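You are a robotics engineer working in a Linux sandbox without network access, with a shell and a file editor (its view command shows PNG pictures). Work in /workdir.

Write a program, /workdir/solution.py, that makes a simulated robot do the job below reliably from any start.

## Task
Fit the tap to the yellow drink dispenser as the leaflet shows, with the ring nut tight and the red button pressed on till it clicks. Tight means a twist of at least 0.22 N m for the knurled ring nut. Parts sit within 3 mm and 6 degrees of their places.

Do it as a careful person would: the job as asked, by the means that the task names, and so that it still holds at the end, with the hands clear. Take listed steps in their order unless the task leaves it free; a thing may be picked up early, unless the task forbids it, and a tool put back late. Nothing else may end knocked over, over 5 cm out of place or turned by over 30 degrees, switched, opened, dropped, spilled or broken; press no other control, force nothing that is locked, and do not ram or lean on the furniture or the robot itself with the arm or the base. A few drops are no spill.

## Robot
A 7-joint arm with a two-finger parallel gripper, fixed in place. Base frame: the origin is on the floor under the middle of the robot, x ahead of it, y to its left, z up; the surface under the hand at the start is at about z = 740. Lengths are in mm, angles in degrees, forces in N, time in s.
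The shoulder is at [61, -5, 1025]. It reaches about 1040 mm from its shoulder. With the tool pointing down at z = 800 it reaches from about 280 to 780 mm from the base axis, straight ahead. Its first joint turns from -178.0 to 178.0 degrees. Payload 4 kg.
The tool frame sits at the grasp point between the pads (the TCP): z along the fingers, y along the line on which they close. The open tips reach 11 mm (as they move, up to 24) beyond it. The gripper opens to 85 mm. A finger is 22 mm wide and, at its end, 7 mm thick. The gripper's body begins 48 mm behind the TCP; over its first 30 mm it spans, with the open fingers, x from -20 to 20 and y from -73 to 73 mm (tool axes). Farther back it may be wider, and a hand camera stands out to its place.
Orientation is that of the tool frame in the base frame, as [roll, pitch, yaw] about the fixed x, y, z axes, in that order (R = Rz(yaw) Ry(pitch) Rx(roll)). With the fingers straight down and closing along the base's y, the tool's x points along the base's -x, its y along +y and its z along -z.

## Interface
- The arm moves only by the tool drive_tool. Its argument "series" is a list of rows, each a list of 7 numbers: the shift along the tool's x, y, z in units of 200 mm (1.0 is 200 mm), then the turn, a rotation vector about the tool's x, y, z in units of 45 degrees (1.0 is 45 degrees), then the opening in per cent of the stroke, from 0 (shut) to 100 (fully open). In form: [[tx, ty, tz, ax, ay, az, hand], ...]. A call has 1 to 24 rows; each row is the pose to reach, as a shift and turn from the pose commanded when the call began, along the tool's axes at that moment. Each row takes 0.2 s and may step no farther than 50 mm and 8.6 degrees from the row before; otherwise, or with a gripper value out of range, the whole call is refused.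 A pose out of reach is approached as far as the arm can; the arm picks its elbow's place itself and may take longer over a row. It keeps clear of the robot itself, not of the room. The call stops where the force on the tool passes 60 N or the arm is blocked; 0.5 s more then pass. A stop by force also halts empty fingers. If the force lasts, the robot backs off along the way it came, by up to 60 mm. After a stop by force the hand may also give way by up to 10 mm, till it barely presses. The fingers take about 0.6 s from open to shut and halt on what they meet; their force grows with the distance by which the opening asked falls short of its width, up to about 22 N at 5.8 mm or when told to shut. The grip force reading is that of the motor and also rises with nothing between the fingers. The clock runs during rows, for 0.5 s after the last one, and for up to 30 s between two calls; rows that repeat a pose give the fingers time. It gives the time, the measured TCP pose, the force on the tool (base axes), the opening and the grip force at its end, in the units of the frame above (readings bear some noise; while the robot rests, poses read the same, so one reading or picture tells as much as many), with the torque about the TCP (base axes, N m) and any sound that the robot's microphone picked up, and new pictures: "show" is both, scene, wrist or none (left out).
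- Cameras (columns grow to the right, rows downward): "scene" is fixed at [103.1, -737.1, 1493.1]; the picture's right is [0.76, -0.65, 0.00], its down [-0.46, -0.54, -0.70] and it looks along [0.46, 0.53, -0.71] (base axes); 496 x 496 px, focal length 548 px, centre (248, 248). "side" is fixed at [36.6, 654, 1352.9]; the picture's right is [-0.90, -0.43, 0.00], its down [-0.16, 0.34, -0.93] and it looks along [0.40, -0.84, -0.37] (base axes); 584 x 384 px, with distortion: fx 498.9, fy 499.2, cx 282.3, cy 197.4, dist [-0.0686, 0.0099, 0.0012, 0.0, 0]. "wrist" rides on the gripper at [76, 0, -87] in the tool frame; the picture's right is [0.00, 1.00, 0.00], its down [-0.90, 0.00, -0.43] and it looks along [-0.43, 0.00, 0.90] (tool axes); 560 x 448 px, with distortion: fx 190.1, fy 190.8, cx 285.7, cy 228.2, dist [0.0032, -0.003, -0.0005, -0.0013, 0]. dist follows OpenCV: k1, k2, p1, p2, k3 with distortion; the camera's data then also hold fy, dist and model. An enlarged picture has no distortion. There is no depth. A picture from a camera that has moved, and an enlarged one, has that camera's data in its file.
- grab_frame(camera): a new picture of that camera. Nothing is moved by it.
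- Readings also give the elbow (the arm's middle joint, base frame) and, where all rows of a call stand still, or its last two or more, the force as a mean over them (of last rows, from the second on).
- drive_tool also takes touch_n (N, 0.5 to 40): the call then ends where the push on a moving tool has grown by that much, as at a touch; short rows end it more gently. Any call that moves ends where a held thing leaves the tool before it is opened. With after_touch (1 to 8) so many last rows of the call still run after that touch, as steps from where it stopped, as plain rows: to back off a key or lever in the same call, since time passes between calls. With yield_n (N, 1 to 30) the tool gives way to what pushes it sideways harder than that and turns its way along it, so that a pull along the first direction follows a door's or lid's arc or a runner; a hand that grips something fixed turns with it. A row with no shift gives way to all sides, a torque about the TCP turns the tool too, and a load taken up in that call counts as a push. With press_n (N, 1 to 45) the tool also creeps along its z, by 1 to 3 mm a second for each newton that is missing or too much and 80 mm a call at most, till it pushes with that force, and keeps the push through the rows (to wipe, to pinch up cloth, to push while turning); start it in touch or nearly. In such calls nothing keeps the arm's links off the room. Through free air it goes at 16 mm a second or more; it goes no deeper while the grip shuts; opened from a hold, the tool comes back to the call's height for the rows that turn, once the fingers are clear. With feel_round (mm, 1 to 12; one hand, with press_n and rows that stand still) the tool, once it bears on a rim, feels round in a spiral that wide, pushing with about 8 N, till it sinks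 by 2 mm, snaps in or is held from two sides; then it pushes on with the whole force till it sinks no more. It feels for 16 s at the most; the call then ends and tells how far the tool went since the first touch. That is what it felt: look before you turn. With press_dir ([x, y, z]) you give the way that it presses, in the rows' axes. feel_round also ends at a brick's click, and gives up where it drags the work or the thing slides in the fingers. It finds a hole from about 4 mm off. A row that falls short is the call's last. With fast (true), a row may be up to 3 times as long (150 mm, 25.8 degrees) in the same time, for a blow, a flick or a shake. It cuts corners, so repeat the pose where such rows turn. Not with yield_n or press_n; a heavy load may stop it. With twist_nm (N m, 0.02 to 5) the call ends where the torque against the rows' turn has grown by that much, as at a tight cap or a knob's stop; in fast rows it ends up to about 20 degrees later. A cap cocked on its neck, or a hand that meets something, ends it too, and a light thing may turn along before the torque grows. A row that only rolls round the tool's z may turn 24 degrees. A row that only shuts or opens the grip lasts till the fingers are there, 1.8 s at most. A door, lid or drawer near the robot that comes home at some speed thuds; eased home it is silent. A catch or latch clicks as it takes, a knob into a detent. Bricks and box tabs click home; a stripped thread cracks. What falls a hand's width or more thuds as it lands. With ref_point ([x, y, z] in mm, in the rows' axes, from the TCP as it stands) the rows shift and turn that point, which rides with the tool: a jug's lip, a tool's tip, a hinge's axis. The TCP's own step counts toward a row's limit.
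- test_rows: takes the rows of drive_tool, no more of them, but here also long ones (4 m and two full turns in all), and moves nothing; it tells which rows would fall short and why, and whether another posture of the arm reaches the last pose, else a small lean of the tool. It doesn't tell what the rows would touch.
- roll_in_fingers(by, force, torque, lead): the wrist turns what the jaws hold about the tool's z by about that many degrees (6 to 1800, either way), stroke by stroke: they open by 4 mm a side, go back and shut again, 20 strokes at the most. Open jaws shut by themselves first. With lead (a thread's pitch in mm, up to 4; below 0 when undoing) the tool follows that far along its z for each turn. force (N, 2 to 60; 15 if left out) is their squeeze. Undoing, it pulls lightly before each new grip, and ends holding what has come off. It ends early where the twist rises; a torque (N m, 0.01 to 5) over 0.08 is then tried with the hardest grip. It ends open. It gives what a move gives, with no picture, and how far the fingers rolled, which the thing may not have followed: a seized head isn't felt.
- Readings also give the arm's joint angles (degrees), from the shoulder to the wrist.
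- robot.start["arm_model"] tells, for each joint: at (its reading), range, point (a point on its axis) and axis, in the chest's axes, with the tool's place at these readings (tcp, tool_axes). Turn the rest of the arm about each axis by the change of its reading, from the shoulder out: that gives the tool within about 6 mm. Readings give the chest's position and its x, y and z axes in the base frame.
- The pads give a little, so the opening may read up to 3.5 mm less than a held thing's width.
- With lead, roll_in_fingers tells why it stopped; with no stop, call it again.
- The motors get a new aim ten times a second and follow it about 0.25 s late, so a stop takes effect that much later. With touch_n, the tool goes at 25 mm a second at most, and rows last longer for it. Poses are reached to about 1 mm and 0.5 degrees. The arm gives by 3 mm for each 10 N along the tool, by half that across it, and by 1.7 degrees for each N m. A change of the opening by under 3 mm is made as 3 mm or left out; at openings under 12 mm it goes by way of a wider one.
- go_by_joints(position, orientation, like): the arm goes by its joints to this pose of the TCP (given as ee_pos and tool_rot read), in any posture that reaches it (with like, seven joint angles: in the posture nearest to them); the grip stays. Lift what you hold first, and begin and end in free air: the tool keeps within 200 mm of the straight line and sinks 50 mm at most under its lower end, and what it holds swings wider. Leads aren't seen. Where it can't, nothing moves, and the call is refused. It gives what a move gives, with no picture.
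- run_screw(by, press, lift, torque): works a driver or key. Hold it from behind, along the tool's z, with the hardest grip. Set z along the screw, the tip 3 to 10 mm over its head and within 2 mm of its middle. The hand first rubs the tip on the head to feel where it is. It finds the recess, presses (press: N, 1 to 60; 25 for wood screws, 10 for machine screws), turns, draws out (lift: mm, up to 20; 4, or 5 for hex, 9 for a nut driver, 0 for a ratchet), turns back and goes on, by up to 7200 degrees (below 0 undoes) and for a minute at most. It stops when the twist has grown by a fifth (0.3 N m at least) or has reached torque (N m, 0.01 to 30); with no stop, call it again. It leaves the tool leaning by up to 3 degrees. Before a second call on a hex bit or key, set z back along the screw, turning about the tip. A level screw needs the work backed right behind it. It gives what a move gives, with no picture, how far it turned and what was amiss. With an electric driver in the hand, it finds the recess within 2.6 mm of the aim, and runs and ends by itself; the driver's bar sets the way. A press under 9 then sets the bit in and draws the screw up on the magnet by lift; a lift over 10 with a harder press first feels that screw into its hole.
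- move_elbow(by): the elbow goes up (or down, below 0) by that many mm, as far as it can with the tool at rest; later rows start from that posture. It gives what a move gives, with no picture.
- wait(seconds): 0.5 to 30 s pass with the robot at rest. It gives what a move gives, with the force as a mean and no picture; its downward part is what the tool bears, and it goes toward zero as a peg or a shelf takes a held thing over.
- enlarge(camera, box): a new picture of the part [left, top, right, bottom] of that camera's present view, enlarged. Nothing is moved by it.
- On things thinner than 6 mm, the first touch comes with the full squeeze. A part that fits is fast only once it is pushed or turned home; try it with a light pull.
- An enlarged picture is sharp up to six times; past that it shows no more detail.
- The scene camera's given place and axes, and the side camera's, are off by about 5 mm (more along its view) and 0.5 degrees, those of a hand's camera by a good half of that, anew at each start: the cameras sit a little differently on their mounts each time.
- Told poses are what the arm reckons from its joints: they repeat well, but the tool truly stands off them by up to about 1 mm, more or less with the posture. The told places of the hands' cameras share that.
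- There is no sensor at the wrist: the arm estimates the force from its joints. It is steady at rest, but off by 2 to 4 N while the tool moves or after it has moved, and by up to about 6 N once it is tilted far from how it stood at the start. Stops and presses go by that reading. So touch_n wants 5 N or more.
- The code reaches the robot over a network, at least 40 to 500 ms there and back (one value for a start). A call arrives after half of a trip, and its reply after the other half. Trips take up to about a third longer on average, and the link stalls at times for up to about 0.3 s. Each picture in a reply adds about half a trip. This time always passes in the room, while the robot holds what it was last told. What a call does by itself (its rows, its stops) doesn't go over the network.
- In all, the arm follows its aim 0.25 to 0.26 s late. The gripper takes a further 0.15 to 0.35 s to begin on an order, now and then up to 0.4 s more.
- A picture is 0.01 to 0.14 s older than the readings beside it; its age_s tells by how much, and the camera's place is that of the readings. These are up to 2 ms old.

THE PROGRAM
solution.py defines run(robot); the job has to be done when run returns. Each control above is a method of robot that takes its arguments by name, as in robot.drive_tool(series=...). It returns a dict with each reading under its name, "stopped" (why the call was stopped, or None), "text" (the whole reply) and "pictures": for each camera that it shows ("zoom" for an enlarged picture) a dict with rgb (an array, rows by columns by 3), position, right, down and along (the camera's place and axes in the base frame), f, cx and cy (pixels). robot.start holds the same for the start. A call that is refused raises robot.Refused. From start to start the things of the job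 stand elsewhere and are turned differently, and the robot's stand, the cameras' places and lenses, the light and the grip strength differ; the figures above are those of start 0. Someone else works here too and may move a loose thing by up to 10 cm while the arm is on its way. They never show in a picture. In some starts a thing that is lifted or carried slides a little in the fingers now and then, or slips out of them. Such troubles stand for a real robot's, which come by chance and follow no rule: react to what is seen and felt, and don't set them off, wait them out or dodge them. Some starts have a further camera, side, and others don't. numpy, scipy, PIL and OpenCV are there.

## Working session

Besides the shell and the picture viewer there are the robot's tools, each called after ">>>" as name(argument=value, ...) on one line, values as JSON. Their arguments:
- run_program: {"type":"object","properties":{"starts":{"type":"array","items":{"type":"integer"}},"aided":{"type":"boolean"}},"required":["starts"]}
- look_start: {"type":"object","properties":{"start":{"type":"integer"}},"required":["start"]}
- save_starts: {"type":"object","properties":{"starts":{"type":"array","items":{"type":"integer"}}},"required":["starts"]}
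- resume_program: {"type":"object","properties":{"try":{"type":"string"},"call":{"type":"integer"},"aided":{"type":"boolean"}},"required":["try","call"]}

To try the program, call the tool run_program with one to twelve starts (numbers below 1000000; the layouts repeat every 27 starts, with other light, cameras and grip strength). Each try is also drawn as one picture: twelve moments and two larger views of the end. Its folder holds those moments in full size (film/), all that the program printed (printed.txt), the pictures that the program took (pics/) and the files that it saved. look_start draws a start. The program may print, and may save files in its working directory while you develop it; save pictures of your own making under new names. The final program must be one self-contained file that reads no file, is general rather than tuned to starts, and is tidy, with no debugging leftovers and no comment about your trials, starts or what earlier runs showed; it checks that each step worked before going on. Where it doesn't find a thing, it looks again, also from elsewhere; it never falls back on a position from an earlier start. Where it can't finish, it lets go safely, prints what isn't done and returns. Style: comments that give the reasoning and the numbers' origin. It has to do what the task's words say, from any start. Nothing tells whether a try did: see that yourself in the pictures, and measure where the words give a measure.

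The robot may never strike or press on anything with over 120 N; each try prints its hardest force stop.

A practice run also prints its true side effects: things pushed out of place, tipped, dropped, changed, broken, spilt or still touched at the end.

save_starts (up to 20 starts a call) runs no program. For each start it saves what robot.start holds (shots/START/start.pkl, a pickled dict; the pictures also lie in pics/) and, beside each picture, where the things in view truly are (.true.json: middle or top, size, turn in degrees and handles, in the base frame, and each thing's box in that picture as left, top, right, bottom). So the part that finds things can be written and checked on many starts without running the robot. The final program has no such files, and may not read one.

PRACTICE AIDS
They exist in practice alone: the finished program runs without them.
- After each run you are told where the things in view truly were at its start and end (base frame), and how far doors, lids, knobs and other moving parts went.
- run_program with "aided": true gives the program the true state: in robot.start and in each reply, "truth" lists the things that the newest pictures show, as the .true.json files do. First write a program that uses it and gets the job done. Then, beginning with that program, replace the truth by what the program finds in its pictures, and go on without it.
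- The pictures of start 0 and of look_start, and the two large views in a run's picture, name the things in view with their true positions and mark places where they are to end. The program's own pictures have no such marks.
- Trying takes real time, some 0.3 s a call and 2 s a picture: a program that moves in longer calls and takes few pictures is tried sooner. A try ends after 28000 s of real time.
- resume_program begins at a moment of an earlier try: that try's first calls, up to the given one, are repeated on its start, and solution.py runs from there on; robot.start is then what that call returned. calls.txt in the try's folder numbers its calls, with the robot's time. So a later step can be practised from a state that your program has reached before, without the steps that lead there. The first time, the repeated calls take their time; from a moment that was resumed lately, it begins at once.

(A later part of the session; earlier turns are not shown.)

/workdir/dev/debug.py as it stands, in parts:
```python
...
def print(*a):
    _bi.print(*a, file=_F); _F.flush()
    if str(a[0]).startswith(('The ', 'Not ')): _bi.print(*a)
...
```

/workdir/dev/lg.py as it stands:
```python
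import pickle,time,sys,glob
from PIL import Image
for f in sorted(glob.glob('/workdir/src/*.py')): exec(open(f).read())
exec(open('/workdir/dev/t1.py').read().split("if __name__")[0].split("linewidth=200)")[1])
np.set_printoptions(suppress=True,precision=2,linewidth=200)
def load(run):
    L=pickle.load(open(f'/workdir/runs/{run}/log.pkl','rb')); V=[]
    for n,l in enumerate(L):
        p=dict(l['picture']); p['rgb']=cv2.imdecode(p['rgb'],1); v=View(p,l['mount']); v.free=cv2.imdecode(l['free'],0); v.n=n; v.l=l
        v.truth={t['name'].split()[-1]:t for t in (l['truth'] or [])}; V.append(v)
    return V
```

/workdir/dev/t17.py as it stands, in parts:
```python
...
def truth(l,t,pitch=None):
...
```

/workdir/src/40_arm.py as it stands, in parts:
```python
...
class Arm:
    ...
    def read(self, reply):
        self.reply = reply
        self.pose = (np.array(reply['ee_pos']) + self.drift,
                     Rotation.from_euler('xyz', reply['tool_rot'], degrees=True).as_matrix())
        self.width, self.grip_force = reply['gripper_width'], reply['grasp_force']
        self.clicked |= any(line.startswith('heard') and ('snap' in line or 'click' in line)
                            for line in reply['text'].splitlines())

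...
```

>>> run_program(starts=[56,58,60,61,62,63,64,65,66,67,68,84], aided=true)

```text
start 56: the program ran to its end; ended at 953 s after 466 calls; force stops 0; side effects: none; picture: runs/032_start56/film.png
truly, at the start (base frame, mm): drink dispenser middle [521.0, -163.0, 840.0], turned -80.0 degrees; tap seal middle [433.0, -402.0, 752.0], turned -90.0 degrees; tap spout middle [493.0, -424.0, 758.0], turned -90.0 degrees; valve stem middle [520.0, -545.0, 760.0], turned -39.0 degrees; knurled ring nut middle [453.0, -513.0, 755.0], turned 94.0 degrees; tap button middle [564.0, -435.0, 759.0], turned 8.0 degrees
truly, at the end (base frame, mm): drink dispenser middle [521.0, -163.0, 840.0], turned -81.0 degrees; tap seal middle [535.0, -247.0, 891.0], turned -31.0 degrees; tap spout middle [537.0, -261.0, 905.0], turned -81.0 degrees; valve stem middle [535.0, -246.0, 930.0], turned -161.0 degrees; knurled ring nut middle [535.0, -247.0, 922.0], turned -45.0 degrees; tap button middle [535.0, -247.0, 944.0], turned 27.0 degrees; dispenser leaflet middle [794.0, -205.0, 873.0], turned -83.0 degrees; tap parts board middle [495.0, -440.0, 752.0], turned -90.0 degrees
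The tap is fitted.
ok ok ok ok pick place! on_stub! pick place! set_down pick place! set_down pick place! set_down ok
END real 943 s, 466 calls, 102 looks

start 58: the program ran to its end; ended at 809 s after 394 calls; force stops 0; side effects: none; picture: runs/032_start58/film.png
truly, at the start (base frame, mm): drink dispenser middle [319.0, -415.0, 840.0], turned -76.0 degrees; tap seal middle [140.0, -538.0, 752.0], turned -137.0 degrees; tap spout middle [165.0, -597.0, 758.0], turned -137.0 degrees; valve stem middle [76.0, -689.0, 760.0], turned 27.0 degrees; knurled ring nut middle [82.0, -767.0, 747.0], turned -33.0 degrees; tap button middle [224.0, -626.0, 759.0], turned -137.0 degrees
truly, at the end (base frame, mm): drink dispenser middle [319.0, -416.0, 840.0], turned -76.0 degrees; tap seal middle [340.0, -499.0, 891.0], turned 138.0 degrees; tap spout middle [342.0, -512.0, 905.0], turned -76.0 degrees; valve stem middle [340.0, -499.0, 930.0], turned -45.0 degrees; knurled ring nut middle [340.0, -499.0, 922.0], turned 168.0 degrees; tap button middle [340.0, -499.0, 944.0], turned 130.0 degrees; tap parts board middle [155.0, -609.0, 752.0], turned -136.0 degrees; dispenser leaflet middle [441.0, -757.0, 873.0], turned -147.0 degrees
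truly, parts that move: brown mailer right front ear turns from 90 (shut) to 0 (open) degrees: -0 at the start, -0 to -0 on the way, -0 at the end; brown mailer front wall turns from 90 (shut) to 0 (open) degrees: 0 at the start, 0 to 0 on the way, 0 at the end; brown mailer left front ear turns from 90 (shut) to 0 (open) degrees: -0 at the start, -0 to -0 on the way, -0 at the end
The tap is fitted.
ok ok pick place! ok ok ok
END real 1011 s, 394 calls, 89 looks

start 60: the program ran to its end; ended at 2952 s after 829 calls; force stops 0; side effects: none; picture: runs/032_start60/film.png
truly, at the start (base frame, mm): drink dispenser middle [526.0, -170.0, 840.0], turned -128.0 degrees; tap seal middle [394.0, -384.0, 752.0], turned -88.0 degrees; tap spout middle [455.0, -403.0, 758.0], turned -88.0 degrees; valve stem middle [419.0, -548.0, 760.0], turned -129.0 degrees; knurled ring nut middle [489.0, -552.0, 747.0], turned 100.0 degrees; tap button middle [514.0, -415.0, 759.0], turned 77.0 degrees
truly, at the end (base frame, mm): drink dispenser middle [578.0, -109.0, 840.0], turned -128.0 degrees; tap seal middle [525.0, -175.0, 891.0], turned -72.0 degrees; tap spout middle [516.0, -186.0, 905.0], turned -129.0 degrees; valve stem middle [419.0, -548.0, 760.0], turned -129.0 degrees; knurled ring nut middle [525.0, -176.0, 922.0], turned 125.0 degrees; tap button middle [515.0, -416.0, 759.0], turned 78.0 degrees; tap parts board middle [459.0, -421.0, 752.0], turned -87.0 degrees
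Not finished: the hand cannot get at the ring nut. Still to be fitted: ring nut, valve stem, button.
pick! pick! pick! drag! pick! ok ok pick place on_stub retake place! set_down pick place! set_down pick place on_stub retake place! set_down pick! pick place! set_down pick! pick! pick place on_stub retake place! set_down pick! pick! pick place! set_down pick place on_stub! pick! pick! pick!
END real 2870 s, 829 calls, 268 looks

start 61: the program ran to its end; ended at 583 s after 339 calls; force stops 0; side effects: none; picture: runs/032_start61/film.png
truly, at the start (base frame, mm): drink dispenser middle [258.0, -404.0, 840.0], turned -105.0 degrees; tap seal middle [21.0, -516.0, 752.0], turned -136.0 degrees; tap spout middle [47.0, -575.0, 758.0], turned -136.0 degrees; valve stem middle [-11.0, -695.0, 760.0], turned 13.0 degrees; knurled ring nut middle [-14.0, -623.0, 755.0], turned 144.0 degrees; tap button middle [105.0, -605.0, 759.0], turned -136.0 degrees
truly, at the end (base frame, mm): drink dispenser middle [258.0, -405.0, 840.0], turned -105.0 degrees; tap seal middle [237.0, -488.0, 891.0], turned -52.0 degrees; tap spout middle [233.0, -501.0, 905.0], turned -105.0 degrees; valve stem middle [236.0, -488.0, 930.0], turned 98.0 degrees; knurled ring nut middle [237.0, -488.0, 922.0], turned -141.0 degrees; tap button middle [237.0, -488.0, 944.0], turned 109.0 degrees; dispenser leaflet middle [338.0, -739.0, 873.0], turned -144.0 degrees; tap parts board middle [36.0, -588.0, 752.0], turned -136.0 degrees
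truly, parts that move: brown mailer right front ear turns from 90 (shut) to 0 (open) degrees: -0 at the start, -0 to -0 on the way, -0 at the end; brown mailer right inner wall turns from 90 (shut) to 0 (open) degrees: 0 at the start, 0 to 0 on the way, 0 at the end; brown mailer right wall top turns from 90 (shut) to 0 (open) degrees: 0 at the start, 0 to 0 on the way, 0 at the end; brown mailer right outer wall turns from 90 (shut) to 0 (open) degrees: -0 at the start, -0 to -0 on the way, -0 at the end; brown mailer front wall turns from 90 (shut) to 0 (open) degrees: 0 at the start, 0 to 0 on the way, 0 at the end; brown mailer left front ear turns from 90 (shut) to 0 (open) degrees: -0 at the start, -0 to -0 on the way, -0 at the end; brown mailer left outer wall turns from 90 (shut) to 0 (open) degrees: -0 at the start, -0 to -0 on the way, -0 at the end
The tap is fitted.
ok ok ok ok ok
END real 615 s, 339 calls, 72 looks

start 62: the program ran to its end; ended at 572 s after 356 calls; force stops 0; side effects: none; picture: runs/032_start62/film.png
truly, at the start (base frame, mm): drink dispenser middle [334.0, -447.0, 840.0], turned 146.0 degrees; tap seal middle [134.0, -555.0, 752.0], turned -139.0 degrees; tap spout middle [157.0, -615.0, 758.0], turned -139.0 degrees; valve stem middle [5.0, -676.0, 760.0], turned -32.0 degrees; knurled ring nut middle [44.0, -724.0, 747.0], turned 147.0 degrees; tap button middle [214.0, -647.0, 759.0], turned -139.0 degrees; tap parts board middle [146.0, -627.0, 752.0], turned -139.0 degrees
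truly, at the end (base frame, mm): drink dispenser middle [333.0, -450.0, 840.0], turned 145.0 degrees; tap seal middle [263.0, -400.0, 891.0], turned -4.0 degrees; tap spout middle [252.0, -393.0, 905.0], turned 144.0 degrees; valve stem middle [263.0, -400.0, 930.0], turned -58.0 degrees; knurled ring nut middle [264.0, -400.0, 922.0], turned -94.0 degrees; tap button middle [264.0, -400.0, 944.0], turned -4.0 degrees; dispenser leaflet middle [562.0, -663.0, 873.0], turned -142.0 degrees; tap parts board middle [146.0, -627.0, 752.0], turned -139.0 degrees
truly, parts that move: brown mailer front wall turns from 90 (shut) to 0 (open) degrees: 0 at the start, 0 to 0 on the way, 0 at the end; brown mailer right front ear turns from 90 (shut) to 0 (open) degrees: -0 at the start, -0 to -0 on the way, -0 at the end; brown mailer right inner wall turns from 90 (shut) to 0 (open) degrees: 0 at the start, 0 to 0 on the way, 0 at the end; brown mailer right outer wall turns from 90 (shut) to 0 (open) degrees: -0 at the start, -0 to -0 on the way, -0 at the end; brown mailer left front ear turns from 90 (shut) to 0 (open) degrees: -0 at the start, -0 to -0 on the way, -0 at the end; brown mailer left outer wall turns from 90 (shut) to 0 (open) degrees: -0 at the start, -0 to -0 on the way, -0 at the end
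The tap is fitted.
ok ok ok ok ok
END real 617 s, 356 calls, 74 looks

start 63: the program ran to its end; ended at 802 s after 443 calls; force stops 0; side effects: none; picture: runs/032_start63/film.png
truly, at the start (base frame, mm): drink dispenser middle [459.0, -67.0, 840.0], turned -47.0 degrees; tap seal middle [385.0, -296.0, 752.0], turned -95.0 degrees; tap spout middle [443.0, -323.0, 758.0], turned -95.0 degrees; valve stem middle [499.0, -471.0, 760.0], turned -106.0 degrees; knurled ring nut middle [393.0, -464.0, 747.0], turned 60.0 degrees; tap button middle [509.0, -357.0, 759.0], turned 126.0 degrees
truly, at the end (base frame, mm): drink dispenser middle [489.0, 21.0, 840.0], turned -39.0 degrees; tap seal middle [555.0, -32.0, 891.0], turned -179.0 degrees; tap spout middle [567.0, -41.0, 905.0], turned -39.0 degrees; valve stem middle [556.0, -32.0, 930.0], turned 170.0 degrees; knurled ring nut middle [556.0, -33.0, 922.0], turned -31.0 degrees; tap button middle [556.0, -33.0, 944.0], turned 132.0 degrees; dispenser leaflet middle [772.0, -144.0, 873.0], turned -92.0 degrees
The tap is fitted.
ok ok ok ok pick place! pick place! set_down pick place! set_down ok
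END real 871 s, 443 calls, 100 looks

start 64: the program ran to its end; ended at 636 s after 359 calls; force stops 0; side effects: none; picture: runs/032_start64/film.png
truly, at the start (base frame, mm): drink dispenser middle [265.0, -489.0, 840.0], turned -48.0 degrees; tap seal middle [93.0, -520.0, 752.0], turned -135.0 degrees; tap spout middle [119.0, -578.0, 758.0], turned -135.0 degrees; valve stem middle [38.0, -692.0, 760.0], turned -136.0 degrees; knurled ring nut middle [3.0, -659.0, 747.0], turned -46.0 degrees; tap button middle [165.0, -622.0, 759.0], turned 172.0 degrees; tap parts board middle [109.0, -590.0, 752.0], turned -135.0 degrees
truly, at the end (base frame, mm): drink dispenser middle [265.0, -489.0, 840.0], turned -48.0 degrees; tap seal middle [322.0, -553.0, 891.0], turned 179.0 degrees; tap spout middle [331.0, -564.0, 905.0], turned -48.0 degrees; valve stem middle [322.0, -553.0, 930.0], turned 175.0 degrees; knurled ring nut middle [322.0, -553.0, 922.0], turned 84.0 degrees; tap button middle [322.0, -553.0, 944.0], turned -66.0 degrees; tap parts board middle [109.0, -591.0, 752.0], turned -135.0 degrees; dispenser leaflet middle [563.0, -605.0, 873.0], turned -144.0 degrees
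truly, parts that move: brown mailer right front ear turns from 90 (shut) to 0 (open) degrees: -0 at the start, -0 to -0 on the way, -0 at the end; brown mailer front wall turns from 90 (shut) to 0 (open) degrees: 0 at the start, 0 to 0 on the way, 0 at the end; brown mailer left front ear turns from 90 (shut) to 0 (open) degrees: -0 at the start, -0 to -0 on the way, -0 at the end
The tap is fitted.
pick! ok ok ok ok ok
END real 760 s, 359 calls, 81 looks

start 65: the program ran to its end; ended at 543 s after 346 calls; force stops 0; side effects: none; picture: runs/032_start65/film.png
truly, at the start (base frame, mm): drink dispenser middle [432.0, -95.0, 840.0], turned -80.0 degrees; tap seal middle [400.0, -352.0, 752.0], turned -91.0 degrees; tap spout middle [460.0, -375.0, 758.0], turned -91.0 degrees; valve stem middle [448.0, -434.0, 768.0], turned 157.0 degrees; knurled ring nut middle [440.0, -512.0, 747.0], turned -114.0 degrees; tap button middle [513.0, -368.0, 759.0], turned -139.0 degrees; tap parts board middle [461.0, -392.0, 752.0], turned -91.0 degrees
truly, at the end (base frame, mm): drink dispenser middle [435.0, -95.0, 840.0], turned -82.0 degrees; tap seal middle [446.0, -180.0, 891.0], turned 147.0 degrees; tap spout middle [448.0, -194.0, 905.0], turned -82.0 degrees; valve stem middle [447.0, -180.0, 930.0], turned 35.0 degrees; knurled ring nut middle [447.0, -180.0, 922.0], turned 110.0 degrees; tap button middle [447.0, -180.0, 944.0], turned 89.0 degrees; dispenser leaflet middle [745.0, -113.0, 873.0], turned -72.0 degrees; tap parts board middle [462.0, -392.0, 752.0], turned -91.0 degrees
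The tap is fitted.
ok ok ok ok ok
END real 594 s, 346 calls, 73 looks

start 66: the program ran to its end; ended at 981 s after 461 calls; force stops 0; side effects: none; picture: runs/032_start66/film.png
truly, at the start (base frame, mm): drink dispenser middle [372.0, -460.0, 840.0], turned 122.0 degrees; tap seal middle [214.0, -540.0, 752.0], turned 106.0 degrees; tap spout middle [164.0, -603.0, 758.0], turned 88.0 degrees; valve stem middle [230.0, -694.0, 768.0], turned -135.0 degrees; knurled ring nut middle [148.0, -732.0, 747.0], turned 174.0 degrees; tap button middle [285.0, -641.0, 759.0], turned -135.0 degrees
truly, at the end (base frame, mm): drink dispenser middle [371.0, -461.0, 840.0], turned 120.0 degrees; tap seal middle [328.0, -387.0, 891.0], turned 7.0 degrees; tap spout middle [321.0, -376.0, 905.0], turned 121.0 degrees; valve stem middle [328.0, -387.0, 930.0], turned -45.0 degrees; knurled ring nut middle [328.0, -387.0, 922.0], turned 21.0 degrees; tap button middle [328.0, -387.0, 944.0], turned 50.0 degrees; tap parts board middle [215.0, -625.0, 752.0], turned -135.0 degrees; dispenser leaflet middle [611.0, -698.0, 873.0], turned -129.0 degrees
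The tap is fitted.
ok pick place! ok ok ok pick place! pick place! set_down pick place! set_down ok
END real 1109 s, 461 calls, 105 looks

start 67: the program ran to its end; ended at 1123 s after 496 calls; force stops 0; side effects: none; picture: runs/032_start67/film.png
truly, at the start (base frame, mm): drink dispenser middle [328.0, -333.0, 840.0], turned -156.0 degrees; tap seal middle [95.0, -444.0, 752.0], turned -136.0 degrees; tap spout middle [121.0, -502.0, 758.0], turned -136.0 degrees; valve stem middle [62.0, -665.0, 760.0], turned -135.0 degrees; knurled ring nut middle [18.0, -625.0, 747.0], turned 124.0 degrees; tap button middle [180.0, -532.0, 759.0], turned -136.0 degrees
truly, at the end (base frame, mm): drink dispenser middle [389.0, -329.0, 840.0], turned -156.0 degrees; tap seal middle [311.0, -364.0, 891.0], turned -79.0 degrees; tap spout middle [298.0, -370.0, 905.0], turned -156.0 degrees; valve stem middle [311.0, -364.0, 930.0], turned 58.0 degrees; knurled ring nut middle [311.0, -364.0, 922.0], turned -92.0 degrees; tap button middle [311.0, -364.0, 944.0], turned -137.0 degrees; dispenser leaflet middle [471.0, -653.0, 873.0], turned -126.0 degrees
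truly, parts that move: brown mailer front wall turns from 90 (shut) to 0 (open) degrees: 0 at the start, 0 to 0 on the way, 0 at the end; brown mailer right front ear turns from 90 (shut) to 0 (open) degrees: -0 at the start, -0 to -0 on the way, -0 at the end; brown mailer left front ear turns from 90 (shut) to 0 (open) degrees: -0 at the start, -0 to -0 on the way, -0 at the end
The tap is fitted.
pick place! ok ok pick place! pick place! pick! ok ok pick place! on_stub! ok
END real 1300 s, 496 calls, 125 looks

start 68: the program ran to its end; ended at 554 s after 346 calls; force stops 0; side effects: none; picture: runs/032_start68/film.png
truly, at the start (base frame, mm): drink dispenser middle [437.0, -488.0, 840.0], turned -118.0 degrees; tap seal middle [199.0, -555.0, 752.0], turned -135.0 degrees; tap spout middle [146.0, -606.0, 758.0], turned 149.0 degrees; valve stem middle [100.0, -704.0, 760.0], turned 7.0 degrees; knurled ring nut middle [160.0, -786.0, 747.0], turned -68.0 degrees; tap button middle [270.0, -662.0, 759.0], turned -59.0 degrees; tap parts board middle [216.0, -626.0, 752.0], turned -135.0 degrees
truly, at the end (base frame, mm): drink dispenser middle [436.0, -488.0, 840.0], turned -118.0 degrees; tap seal middle [396.0, -564.0, 891.0], turned 87.0 degrees; tap spout middle [389.0, -576.0, 905.0], turned -119.0 degrees; valve stem middle [396.0, -563.0, 930.0], turned -111.0 degrees; knurled ring nut middle [396.0, -563.0, 922.0], turned -148.0 degrees; tap button middle [396.0, -563.0, 945.0], turned -7.0 degrees; dispenser leaflet middle [511.0, -815.0, 873.0], turned -124.0 degrees; tap parts board middle [215.0, -626.0, 752.0], turned -135.0 degrees
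The tap is fitted.
ok ok ok ok ok
END real 618 s, 346 calls, 73 looks

start 84: the program ran to its end; ended at 673 s after 346 calls; force stops 0; side effects: none; picture: runs/032_start84/film.png
truly, at the start (base frame, mm): drink dispenser middle [345.0, -409.0, 840.0], turned -133.0 degrees; tap seal middle [105.0, -617.0, 752.0], turned -132.0 degrees; tap spout middle [184.0, -576.0, 758.0], turned 38.0 degrees; valve stem middle [31.0, -719.0, 760.0], turned 68.0 degrees; knurled ring nut middle [87.0, -752.0, 747.0], turned 36.0 degrees; tap button middle [214.0, -641.0, 759.0], turned -135.0 degrees
truly, at the end (base frame, mm): drink dispenser middle [346.0, -411.0, 840.0], turned -134.0 degrees; tap seal middle [287.0, -472.0, 891.0], turned 85.0 degrees; tap spout middle [278.0, -482.0, 905.0], turned -134.0 degrees; valve stem middle [288.0, -472.0, 930.0], turned -76.0 degrees; knurled ring nut middle [287.0, -472.0, 922.0], turned 109.0 degrees; tap button middle [287.0, -472.0, 944.0], turned 71.0 degrees; dispenser leaflet middle [529.0, -723.0, 873.0], turned -148.0 degrees; tap parts board middle [145.0, -626.0, 752.0], turned -135.0 degrees
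The tap is fitted.
ok ok ok ok ok
END real 661 s, 346 calls, 74 looks
```

```bash
cd /workdir; grep -v -E "^      #|    fit" runs/032_start60/trace.txt | cut -c1-190 | awk 'NR<=190'
```

```text
  > get_ready seal #0
  > find_dispenser  #0
  > measure_stub  #7
  < measure_stub True [ 471.53 -233.27  940.  ] -127.7 
  < find_dispenser None [ 471.53 -233.27  940.  ] -127.7 
  > calibrate  #7
  < calibrate False [ 471.68 -235.8   939.27] -127.7 [0. 0. 0. 0. 0. 0.]
  > find_dispenser  #25
  > measure_stub  #32
  < measure_stub True [ 522.68 -172.79  939.27] -128.2 
  < find_dispenser None [ 522.68 -172.79  939.27] -128.2 
  > calibrate  #32
  > measure_stub  #51
  < measure_stub True [ 524.85 -175.19  939.1 ] -128.2 
  < calibrate True [ 524.85 -175.19  939.1 ] -128.2 [-0.93 -2.75 -4.95  0.06  0.14  0.26]
  > survey  #51
    spot [22] button 0.41@0[ 810 -170  751]
    spot [22] ring nut 0.38@0[ 766 -309  746]
    spot [22] holder 0.25@0[ 763 -243  755]
    spot [22] valve stem 0.39@0[ 738 -331  759]
    spot [23] spout 0.90@0[ 453 -389  757]
    spot [23] seal 0.96@0[ 393 -384  751]
    spot [23] ring nut 0.30@0[ 367 -361  754]
    spot [23] valve stem 0.40@0[ 241 -275  759]
    spot [24] spout 0.87@0[ 456 -390  757]
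    spot [24] button 0.90@0[ 514 -415  759]
    spot [24] holder 0.93@0[ 518 -455  755]
    spot [25] button 0.88@0[ 512 -416  759]
    spot [25] seal 0.94@0[ 394 -382  743]
    spot [25] ring nut 0.85@0[ 488 -553  746]
    spot [25] holder 0.88@0[ 516 -456  755]
    spot [25] valve stem 0.65@0[ 418 -548  759]
  < {'spout': [455.8, -390.0, 747.1], 'seal': [393.7, -381.7, 739.1], 'button': [512.1, -416.5, 747.1], 'holder': [515.6, -456.2, 747.1], 'ring nut': [488.0, -552.5, 739.1], 'valve stem': [4
  < get_ready None
  > fit_part seal seal #61
  > pick seal #61
  > search seal  #61
  > confirm seal  #61
    spot [26, 27] seal 0.84@0[ 395 -383  743]
  < confirm True [ 395.06 -382.58  739.1 ] axis [0. 0. 1.]
  < search None [ 395.06 -382.58  739.1 ] axis [0. 0. 1.]
  > choose_grasp seal #65
  < choose_grasp [ 395.06 -382.58  763.  ] polar [86.31  0.   -0.  ] pitch 0
  > hover seal #65
  < hover True
    spot [28] spout 0.84@0[ 454 -388  757]
    spot [28] button 0.40@0[ 510 -409  751]
  > choose_grasp seal #70
  < choose_grasp None
  > choose_grasp seal #70
  < choose_grasp [ 391.96 -385.77  763.  ] polar [86.81  0.   -0.  ] pitch 0
  > take seal #70
  < take False
  < pick False
  > pick seal #76
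  > search seal  #76
  > confirm seal  #76
    spot [30, 31] seal 0.79@0[ 395 -383  743]
  < confirm True [ 395.25 -382.74  739.1 ] axis [0. 0. 1.]
  < search None [ 395.25 -382.74  739.1 ] axis [0. 0. 1.]
  > choose_grasp seal #81
  < choose_grasp [ 395.25 -382.74  763.  ] polar [-93.69   0.    -0.  ] pitch 0
  > hover seal #81
  < hover True
    spot [32] holder 0.90@0[ 514 -452  755]
  > choose_grasp seal #86
  < choose_grasp None
  > choose_grasp seal #86
  < choose_grasp [ 397.42 -381.    763.  ] polar [-94.   0.  -0.] pitch 0
  > take seal #86
  < take False
  < pick False
  > pick seal #92
  > search seal  #92
  > confirm seal  #92
    spot [34, 35] seal 0.81@0[ 395 -383  743]
  < confirm True [ 395.18 -382.52  739.1 ] axis [0. 0. 1.]
  < search None [ 395.18 -382.52  739.1 ] axis [0. 0. 1.]
  > choose_grasp seal #96
  < choose_grasp [ 395.18 -382.52  763.  ] polar [63.8  0.  -0. ] pitch 0
  > hover seal #96
  < hover True
    spot [36] spout 0.87@0[ 454 -388  757]
  > choose_grasp seal #101
  < choose_grasp None
  > choose_grasp seal #101
  < choose_grasp [ 391.12 -384.74  763.  ] polar [64.31  0.   -0.  ] pitch 0
  > take seal #101
  < take False
  < pick False
  > pick seal #107
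  > search seal  #107
  > confirm seal  #107
    spot [38, 39] seal 0.81@0[ 395 -382  743]
  < confirm True [ 395.42 -382.37  739.1 ] axis [0. 0. 1.]
  < search None [ 395.42 -382.37  739.1 ] axis [0. 0. 1.]
  > drag seal #112
    spot [40] spout 0.87@0[ 453 -390  757]
    spot [40] button 0.93@0[ 512 -415  759]
    spot [40] holder 0.49@0[ 388 -391  755]
  > choose_drag seal #114
  < choose_drag [ 399.78 -378.56  772.76] [ 365.14 -398.56  772.76] [-90.65  12.    -0.14]
  > hover seal #114
  < hover True
  < drag False
  < pick False
  > pick seal #121
  > search seal  #121
    spot [41] seal 0.92@0[ 366 -399  751] 0.84@20[ 367 -398  749] 0.79@40[ 367 -399  753]
  > confirm seal  #123
    spot [42, 43, 44] seal 0.90@1[ 367 -398  747] 0.87@1[ 367 -398  746] 0.85@0[ 368 -397  743]
  < confirm True [ 367.14 -397.59  742.5 ] axis [-0.01 -0.01  1.  ]
  < search None [ 367.14 -397.59  742.5 ] axis [-0.01 -0.01  1.  ]
  > choose_grasp seal #129
  < choose_grasp [ 366.82 -397.78  766.4 ] polar [-89.43   0.87  -0.11] pitch 0
  > hover seal #129
  < hover True
  > choose_grasp seal #134
  < choose_grasp None
  > choose_grasp seal #134
  < choose_grasp [ 368.28 -396.44  766.4 ] polar [-89.66   0.87  -0.11] pitch 0
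  > take seal #134
  > inspect seal #139
  < inspect True [-0.43  0.4  27.52] axis [ 0. -0. -1.] x [0.99 0.13 0.  ] n 4
  < take True
  < pick True
  > place seal #140
  > inspect seal #141
  < inspect True [-0.67  0.3  27.58] axis [ 0. -0. -1.] x [0.99 0.13 0.  ] n 5
  > measure_stub  #143
  < measure_stub True [ 525.56 -174.32  939.1 ] -128.2 
  > inspect seal #146
  < inspect True [-0.64  0.48 27.7 ] axis [ 0. -0. -1.] x [0.99 0.13 0.  ] n 6
  < place True
  > on_stub seal #156
  > measure_stub  #161
  < measure_stub True [ 525.41 -174.63  939.1 ] -128.2 
  < on_stub [-0.23 -0.83 -2.8 ] 0.0
  < fit_part None
  > fit_part spout seal #161
  > pick spout #161
  > search spout  #161
  > confirm spout  #161
    spot [53, 54] spout 0.69@0[ 454 -388  749]
  < confirm True [ 453.76 -388.32  739.1 ] axis [0. 0. 1.]
  < search None [ 453.76 -388.32  739.1 ] axis [0. 0. 1.]
  > choose_grasp spout #165
  < choose_grasp [ 453.76 -388.32  766.98] polar [-43.43   0.    -0.  ] pitch 0
  > hover spout #165
  < hover True
    spot [55] button 0.90@0[ 511 -414  759]
    spot [55] holder 0.82@0[ 515 -453  755]
  > choose_grasp spout #170
  < choose_grasp None
  > choose_grasp spout #170
  < choose_grasp [ 452.84 -385.11  766.98] polar [-43.77   0.    -0.  ] pitch 0
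  > take spout #170
  > inspect spout #177
  < inspect True [ 1.62  0.33 25.93] axis [ 0.  0. -1.] x [ 1.   -0.02  0.  ] n 1
  < take True
  < pick True
  > place spout #178
  > inspect spout #179
  < inspect True [ 1.62  0.24 26.05] axis [ 0.  0. -1.] x [ 1.   -0.02  0.  ] n 2
  > measure_stub  #181
  < measure_stub True [ 525.48 -174.47  939.1 ] -128.2 
  > inspect spout #185
  < inspect True [ 1.43  0.25 25.92] axis [ 0.  0. -1.] x [ 1.   -0.02  0.  ] n 3
  < place True
  > on_stub spout #192
  > measure_stub  #197
  < measure_stub True [ 525.57 -174.68  939.1 ] -128.2 
  < on_stub [-0.55  0.3  -2.48] 0.0
  < fit_part None
  > fit_part ring nut spout #197
  > pick ring nut #197
  > search ring nut  #197
  > confirm ring nut  #197
    spot [63, 64] ring nut 0.68@0[ 488 -552  746]
  < confirm True [ 487.51 -551.52  739.1 ] axis [0. 0. 1.]
  < search None [ 487.51 -551.52  739.1 ] axis [0. 0. 1.]
  > choose_grasp ring nut #201
  < choose_grasp [ 487.51 -551.52  765.3 ] polar [89.74  0.   -0.  ] pitch 0
  > hover ring nut #201
  < hover True
    spot [65] holder 0.85@0[ 515 -456  755]
  > choose_grasp ring nut #206
  < choose_grasp [ 489.19 -550.97  765.3 ] polar [89.6  0.  -0. ] pitch 0
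  > take ring nut #206
  > inspect ring nut #211
```

```bash
cd /workdir; sed -n 1,110p runs/032_start60/trace.txt | cut -c1-170; for d in runs/032*; do grep -h "< calibrate" $d/trace.txt | cut -c1-150; done
```

```text
  > get_ready seal #0
  > find_dispenser  #0
      #2 drive 2 1.1 [425.8, -68.4, 1120.7] [180.0, 0.0, -180.0] F [0.0, 0.0, 0.0] Tz 0.0 w 85.1 0.0 j7 -160.8
      #3 go_by 0 10.2 [521.6, -135.1, 1120.2] [-180.0, -0.1, -16.4] F [-0.2, 1.2, 0.6] Tz -0.06 w 85.1 0.0 j7 5.3
      #5 drive 2 11.3 [509.3, -142.8, 1121.1] [180.0, -0.1, -17.4] F [-1.3, 0.6, -0.6] Tz 0.0 w 85.1 0.1 j7 5.6
  > measure_stub  #7
    fit 2 stub 0.52 [ 471.53 -233.27  940.  ] tilt 0.0 yaw -132.0
  < measure_stub True [ 471.53 -233.27  940.  ] -127.7 
  < find_dispenser None [ 471.53 -233.27  940.  ] -127.7 
  > calibrate  #7
      #8 drive 5 14.2 [471.9, -234.2, 985.5] [-179.8, 0.2, -29.7] F [-1.2, 0.8, 0.9] Tz 0.08 w 60.0 0.0 j7 8.5
      #10 drive 2 16.5 [472.1, -234.0, 985.9] [-179.8, 0.1, -29.7] F [-1.2, 0.9, 0.8] Tz 0.09 w 0.0 27.3 j7 8.5
      #11 drive 13 19.2 [471.4, -234.8, 964.1] [-179.9, 0.2, -29.7] F [-3.3, 0.3, 0.4] Tz 0.16 w 0.0 27.5 j7 9.1 stopped in row 10: the force on the tool changed by as mu
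      #12 drive 2 20.1 [472.4, -236.6, 982.5] [-179.8, 0.1, -29.7] F [0.2, -0.5, -0.5] Tz -0.14 w 0.0 27.6 j7 8.8
      #13 drive 2 21.9 [472.4, -236.6, 982.4] [-179.8, 0.1, -29.7] F [0.2, -0.4, -0.5] Tz -0.14 w 59.6 0.1 j7 8.8
      #14 drive 2 22.9 [472.6, -236.4, 982.0] [179.7, 0.1, -29.2] F [-1.7, 1.0, 0.0] Tz -0.04 w 59.6 0.1 j7 8.8
      #16 drive 16 26.8 [473.5, -237.1, 982.1] [179.9, 0.2, 90.6] F [-1.4, 0.7, -0.6] Tz 0.13 w 59.6 0.0 j7 117.2
      #18 drive 9 29.3 [419.0, -268.6, 988.6] [179.8, 0.0, 30.6] F [0.7, 0.3, -1.5] Tz 0.1 w 59.6 0.1 j7 69.7
      #20 drive 9 31.8 [437.2, -217.0, 1110.1] [179.7, -0.3, -29.4] F [-1.5, -0.4, -0.7] Tz 0.02 w 59.6 0.1 j7 4.8
      #22 drive 9 34.2 [472.4, -174.3, 987.0] [-179.8, -0.3, -89.4] F [-1.5, -0.5, -0.8] Tz 0.04 w 59.6 0.0 j7 -57.2
      #24 drive 9 36.8 [472.9, -236.8, 981.8] [-179.8, -0.2, -149.5] F [-0.9, 0.4, 0.4] Tz 0.05 w 59.6 0.0 j7 -102.6
  < calibrate False [ 471.68 -235.8   939.27] -127.7 [0. 0. 0. 0. 0. 0.]
  > find_dispenser  #25
      #27 drive 5 43.8 [472.3, -236.1, 1119.6] [-179.7, -0.2, -149.4] F [-1.3, 2.0, 1.0] Tz -0.06 w 59.6 0.1 j7 -106.1
      #28 go_by 0 50.0 [573.6, -82.2, 1119.3] [179.8, 0.2, -8.9] F [-1.0, 0.9, -1.1] Tz -0.03 w 59.6 0.0 j7 4.4
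      #30 drive 2 51.1 [560.6, -86.3, 1120.7] [-179.9, -0.4, -9.9] F [0.2, 0.7, 0.6] Tz -0.03 w 59.6 0.0 j7 4.2
  > measure_stub  #32
    fit 12 stub 0.54 [ 522.68 -172.79  939.27] tilt 0.0 yaw -132.0
  < measure_stub True [ 522.68 -172.79  939.27] -128.2 
  < find_dispenser None [ 522.68 -172.79  939.27] -128.2 
  > calibrate  #32
      #33 drive 5 54.0 [523.4, -172.7, 984.9] [-179.9, 0.0, -20.5] F [-0.5, 0.4, 1.8] Tz 0.11 w 59.6 0.1 j7 6.6
      #35 drive 2 56.6 [523.6, -172.3, 985.2] [-179.9, -0.1, -20.5] F [-0.6, 0.5, 1.9] Tz 0.11 w 0.0 25.7 j7 6.6
      #36 drive 13 59.1 [523.0, -173.3, 964.0] [-179.9, 0.0, -20.5] F [-0.9, 0.5, 3.6] Tz 0.06 w 0.0 25.6 j7 7.0 stopped in row 10: the force on the tool changed by as mu
      #37 drive 2 60.0 [522.6, -175.6, 982.2] [-179.9, -0.1, -20.5] F [-1.1, 0.0, -1.0] Tz -0.04 w 0.0 26.1 j7 7.0
      #38 drive 2 62.0 [522.6, -175.5, 982.0] [-179.9, -0.1, -20.5] F [-1.0, 0.0, -1.0] Tz -0.05 w 60.5 0.0 j7 7.0
      #39 drive 2 63.0 [522.6, -175.5, 982.0] [-179.9, -0.1, -20.5] F [-1.1, 0.1, -1.0] Tz -0.04 w 60.5 0.0 j7 7.0
      #41 drive 16 66.9 [522.7, -175.6, 981.4] [179.9, 0.1, 99.3] F [0.1, 2.7, 0.3] Tz 0.07 w 60.5 0.1 j7 114.6
      #43 drive 9 69.4 [474.6, -213.9, 987.9] [179.9, -0.3, 39.3] F [1.1, 0.7, 1.0] Tz -0.07 w 60.5 0.1 j7 67.4
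      #45 drive 9 71.9 [485.3, -161.0, 1109.6] [-179.8, -0.2, -20.5] F [-1.2, -0.1, -0.6] Tz 0.04 w 60.5 0.0 j7 3.9
      #47 drive 9 74.4 [513.6, -114.2, 987.8] [-179.9, 0.1, -80.8] F [-1.3, -0.5, 0.4] Tz -0.03 w 60.5 0.0 j7 -58.0
      #49 drive 9 76.9 [523.5, -175.6, 982.0] [-179.8, 0.2, -140.7] F [-1.3, -0.3, -0.3] Tz 0.07 w 60.5 0.1 j7 -104.5
  > measure_stub  #51
  < measure_stub True [ 524.85 -175.19  939.1 ] -128.2 
  < calibrate True [ 524.85 -175.19  939.1 ] -128.2 [-0.93 -2.75 -4.95  0.06  0.14  0.26]
  > survey  #51
      #52 drive 7 85.0 [435.7, -212.6, 1039.1] [-179.8, 0.1, -131.0] F [0.0, -0.2, 2.2] Tz 0.08 w 85.1 0.0 j7 -89.7
      #54 drive 13 89.4 [648.5, -252.6, 1040.2] [180.0, -0.2, -48.0] F [-0.3, -0.9, -0.2] Tz 0.09 w 85.1 0.0 j7 -21.0
    spot [22] button 0.41@0[ 810 -170  751]
    spot [22] ring nut 0.38@0[ 766 -309  746]
    spot [22] holder 0.25@0[ 763 -243  755]
    spot [22] valve stem 0.39@0[ 738 -331  759]
      #56 drive 14 95.1 [330.8, -368.0, 1038.7] [-180.0, 0.3, -133.5] F [0.2, -0.4, 0.2] Tz 0.01 w 85.1 0.1 j7 -65.7
    spot [23] spout 0.90@0[ 453 -389  757]
    spot [23] seal 0.96@0[ 393 -384  751]
    spot [23] ring nut 0.30@0[ 367 -361  754]
    spot [23] valve stem 0.40@0[ 241 -275  759]
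      #58 drive 9 100.0 [544.7, -418.3, 1039.0] [180.0, 0.0, -84.7] F [-1.1, 1.2, 0.2] Tz 0.02 w 85.1 0.1 j7 -38.3
    spot [24] spout 0.87@0[ 456 -390  757]
    spot [24] button 0.90@0[ 514 -415  759]
    spot [24] holder 0.93@0[ 518 -455  755]
      #60 drive 8 104.0 [407.8, -537.1, 1038.2] [-179.9, 0.3, -103.5] F [0.0, -1.3, -0.5] Tz -0.01 w 85.1 0.1 j7 -40.4
    spot [25] button 0.88@0[ 512 -416  759]
    spot [25] seal 0.94@0[ 394 -382  743]
    spot [25] ring nut 0.85@0[ 488 -553  746]
    spot [25] holder 0.88@0[ 516 -456  755]
    spot [25] valve stem 0.65@0[ 418 -548  759]
  < {'spout': [455.8, -390.0, 747.1], 'seal': [393.7, -381.7, 739.1], 'button': [512.1, -416.5, 747.1], 'holder': [515.6, -456.2, 747.1], 'ring nut': [488.0, -552.5, 739.
  < get_ready None
  > fit_part seal seal #61
  > pick seal #61
  > search seal  #61
  > confirm seal  #61
      #62 drive 11 108.5 [324.9, -395.3, 1038.7] [180.0, -0.1, -169.2] F [-0.2, -0.4, 0.5] Tz -0.02 w 85.1 0.0 j7 -96.2
      #64 drive 14 112.0 [406.9, -451.0, 1039.1] [-179.8, -0.1, -79.1] F [-1.5, 1.8, -1.2] Tz -0.14 w 85.1 0.2 j7 -18.4
    spot [26, 27] seal 0.84@0[ 395 -383  743]
  < confirm True [ 395.06 -382.58  739.1 ] axis [0. 0. 1.]
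  < search None [ 395.06 -382.58  739.1 ] axis [0. 0. 1.]
  > choose_grasp seal #65
  < choose_grasp [ 395.06 -382.58  763.  ] polar [86.31  0.   -0.  ] pitch 0
  > hover seal #65
      #66 drive 18 120.0 [394.9, -383.4, 1027.6] [179.6, -0.1, 37.2] F [-0.5, 0.6, 1.5] Tz 0.03 w 48.3 0.0 j7 84.7
      #67 drive 20 126.8 [395.3, -383.1, 871.9] [179.7, -0.1, 37.2] F [-0.9, 0.1, 1.3] Tz 0.15 w 48.3 0.0 j7 83.9
      #68 drive 8 129.7 [395.5, -382.7, 817.7] [179.7, -0.1, 37.2] F [-0.6, 0.5, 0.0] Tz 0.0 w 48.3 0.1 j7 83.5
  < hover True
    spot [28] spout 0.84@0[ 454 -388  757]
    spot [28] button 0.40@0[ 510 -409  751]
    fit 29 seal 0.56 [ 391.96 -385.77  739.1 ] tilt 0.0 yaw 0.0
    fit 29 seal 0.33 [ 393.77 -378.6   739.1 ] tilt 0.0 yaw 0.0
  > choose_grasp seal #70
  < choose_grasp None
  > choose_grasp seal #70
  < choose_grasp [ 391.96 -385.77  763.  ] polar [86.81  0.   -0.  ] pitch 0
  > take seal #70
      #71 drive 3 143.2 [391.8, -385.7, 771.4] [179.9, -0.1, 37.2] F [0.0, 2.3, 1.3] Tz 0.12 w 48.3 0.1 j7 83.7
      #72 drive 2 144.2 [392.3, -385.8, 772.1] [179.8, -0.1, 37.7] F [-0.6, 1.9, 1.1] Tz 0.02 w 48.3 0.1 j7 84.0
      #73 drive 2 145.2 [392.3, -385.7, 771.9] [179.9, -0.1, 37.7] F [-0.5, 2.0, 1.0] Tz 0.03 w 48.3 0.0 j7 84.0
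      #74 drive 2 146.2 [392.2, -386.8, 772.8] [-179.9, 0.1, 37.3] F [1.0, -0.9, -0.3] Tz 0.02 w 48.3 0.0 j7 83.7
      #75 drive 4 147.4 [392.5, -386.4, 769.2] [-179.9, 0.1, 37.3] F [0.0, 0.6, 1.8] Tz 0.06 w 48.3 0.0 j7 83.6 stopped in row 4: the force on the tool changed by as much
      #76 drive 3 148.5 [392.7, -386.7, 769.2] [-179.9, 0.0, 37.3] F [-0.6, 1.2, 2.5] Tz 0.03 w 48.3 0.0 j7 83.6 stopped in row 3: the force on the tool changed by as muc
  < take False
  < pick False
  > pick seal #76
  > search seal  #76
  > confirm seal  #76
      #77 drive 20 153.3 [353.7, -395.4, 1034.0] [-180.0, 0.0, -78.2] F [-1.7, 1.8, -0.5] Tz -0.02 w 85.1 0.1 j7 -16.8
      #78 drive 13 156.5 [323.1, -399.1, 1039.7] [-179.7, 0.0, -168.8] F [-0.6, 1.7, -0.1] Tz -0.02 w 85.1 0.0 j7 -96.4
      #80 drive 14 160.0 [406.3, -454.4, 1039.4] [179.8, 0.0, -78.6] F [-2.8, -0.9, -1.8] Tz -0.12 w 85.1 0.1 j7 -18.6
    spot [30, 31] seal 0.79@0[ 395 -383  743]
  < confirm True [ 395.25 -382.74  739.1 ] axis [0. 0. 1.]
  < calibrate True [ 536.17 -246.41  940.34] -80.3 [-1.69  1.05 -4.73  0.2   0.3  -0.28]
  < calibrate True [ 339.41 -498.03  940.2 ] -76.0 [ 3.13 -1.39 -0.34 -0.13 -0.14 -0.11]
  < calibrate False [ 471.68 -235.8   939.27] -127.7 [0. 0. 0. 0. 0. 0.]
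  < calibrate True [ 524.85 -175.19  939.1 ] -128.2 [-0.93 -2.75 -4.95  0.06  0.14  0.26]
  < calibrate True [ 236.66 -486.4   940.24] -104.5 [ 0.15 -2.12  0.08 -0.07  0.18 -0.14]
  < calibrate True [ 261.88 -400.46  939.94] 146.5 [ 0.19 -3.09  2.79  0.16  0.13  0.11]
  < calibrate False [ 514.93 -133.25  940.  ] -47.0 [0. 0. 0. 0. 0. 0.]
  < calibrate True [555.18 -34.67 940.47] -39.0 [-2.59 -0.55 -3.08 -0.1  -0.16 -0.13]
  < calibrate True [ 321.81 -552.28  940.07] -48.0 [-0.85  1.59 -1.55 -0.13 -0.26  0.11]
  < calibrate True [ 445.65 -179.4   939.97] -80.3 [-2.46  0.48 -2.62 -0.11  0.14  0.3 ]
  < calibrate True [ 327.43 -388.29  941.07] 121.5 [ 0.74 -0.24 -1.75 -0.2  -0.18 -0.12]
  < calibrate False [ 250.08 -366.56  940.  ] -156.2 [0. 0. 0. 0. 0. 0.]
  < calibrate True [ 310.43 -363.92  940.33] -156.5 [ 1.39 -0.17  0.16  0.24  0.01 -0.02]
  < calibrate True [ 395.36 -563.19  940.  ] -118.0 [ 1.2   2.06  6.21  0.12 -0.32  0.05]
  < calibrate True [ 287.05 -472.27  939.94] -132.8 [ 1.63  2.4  -0.55 -0.03  0.23 -0.27]
```

```bash
cd /workdir; cat > /tmp/v.py <<'E'
exec(open('dev/lg.py').read())
V=load('032_start60'); N=range(2,22); ims=[Image.fromarray(V[n].rgb.astype(np.uint8)).resize((280,224)) for n in N]
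o=Image.new('RGB',(1400,896))
for i,im in enumerate(ims): o.paste(im,(i%5*280,i//5*224))
o.save('pics/a.png')
for n in N: t=V[n].truth.get('dispenser'); print(n,t and (t['centre'],t['yaw']), V[n].told[0])
E
python /tmp/v.py
```

```text
2 ([526.0, -170.0, 840.0], -128.0) [ 581.4 -164.6 1207. ]
3 ([526.0, -170.0, 840.0], -128.0) [ 537.9 -272.  1071.3]
4 ([578.0, -109.0, 840.0], -128.0) [ 538.8 -272.4 1068. ]
5 ([578.0, -109.0, 840.0], -128.0) [ 472.4 -160.2 1067.6]
6 ([578.0, -109.0, 840.0], -128.0) [ 484.3 -228.9 1074.4]
7 ([578.0, -109.0, 840.0], -128.0) [ 502.7 -253.2 1196.7]
8 ([578.0, -109.0, 840.0], -128.0) [ 472.8 -249.1 1073.3]
9 ([578.0, -109.0, 840.0], -128.0) [ 407.3 -274.2 1068.3]
10 ([578.0, -109.0, 840.0], -128.0) [ 648.8  -93.  1204.8]
11 ([578.0, -109.0, 840.0], -128.0) [ 634.6  -98.9 1207.2]
12 ([578.0, -109.0, 840.0], -128.0) [ 634.8  -98.8 1207.1]
13 ([578.0, -109.0, 840.0], -128.0) [ 594.  -198.8 1070.9]
14 ([578.0, -109.0, 840.0], -128.0) [ 593.5 -201.7 1068.5]
15 ([578.0, -109.0, 840.0], -128.0) [ 510.2 -100.4 1067.1]
16 ([578.0, -109.0, 840.0], -128.0) [ 532.8 -165.8 1074.4]
17 ([578.0, -109.0, 840.0], -128.0) [ 555.5 -187.4 1196.1]
18 ([578.0, -109.0, 840.0], -128.0) [ 525.3 -188.9 1073.5]
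19 ([578.0, -109.0, 840.0], -128.0) [ 464.2 -223.3 1067.6]
20 ([578.0, -109.0, 840.0], -128.0) [ 464.2 -223.3 1067.7]
21 ([578.0, -109.0, 840.0], -128.0) [ 385.3 -269.3 1124.9]
```

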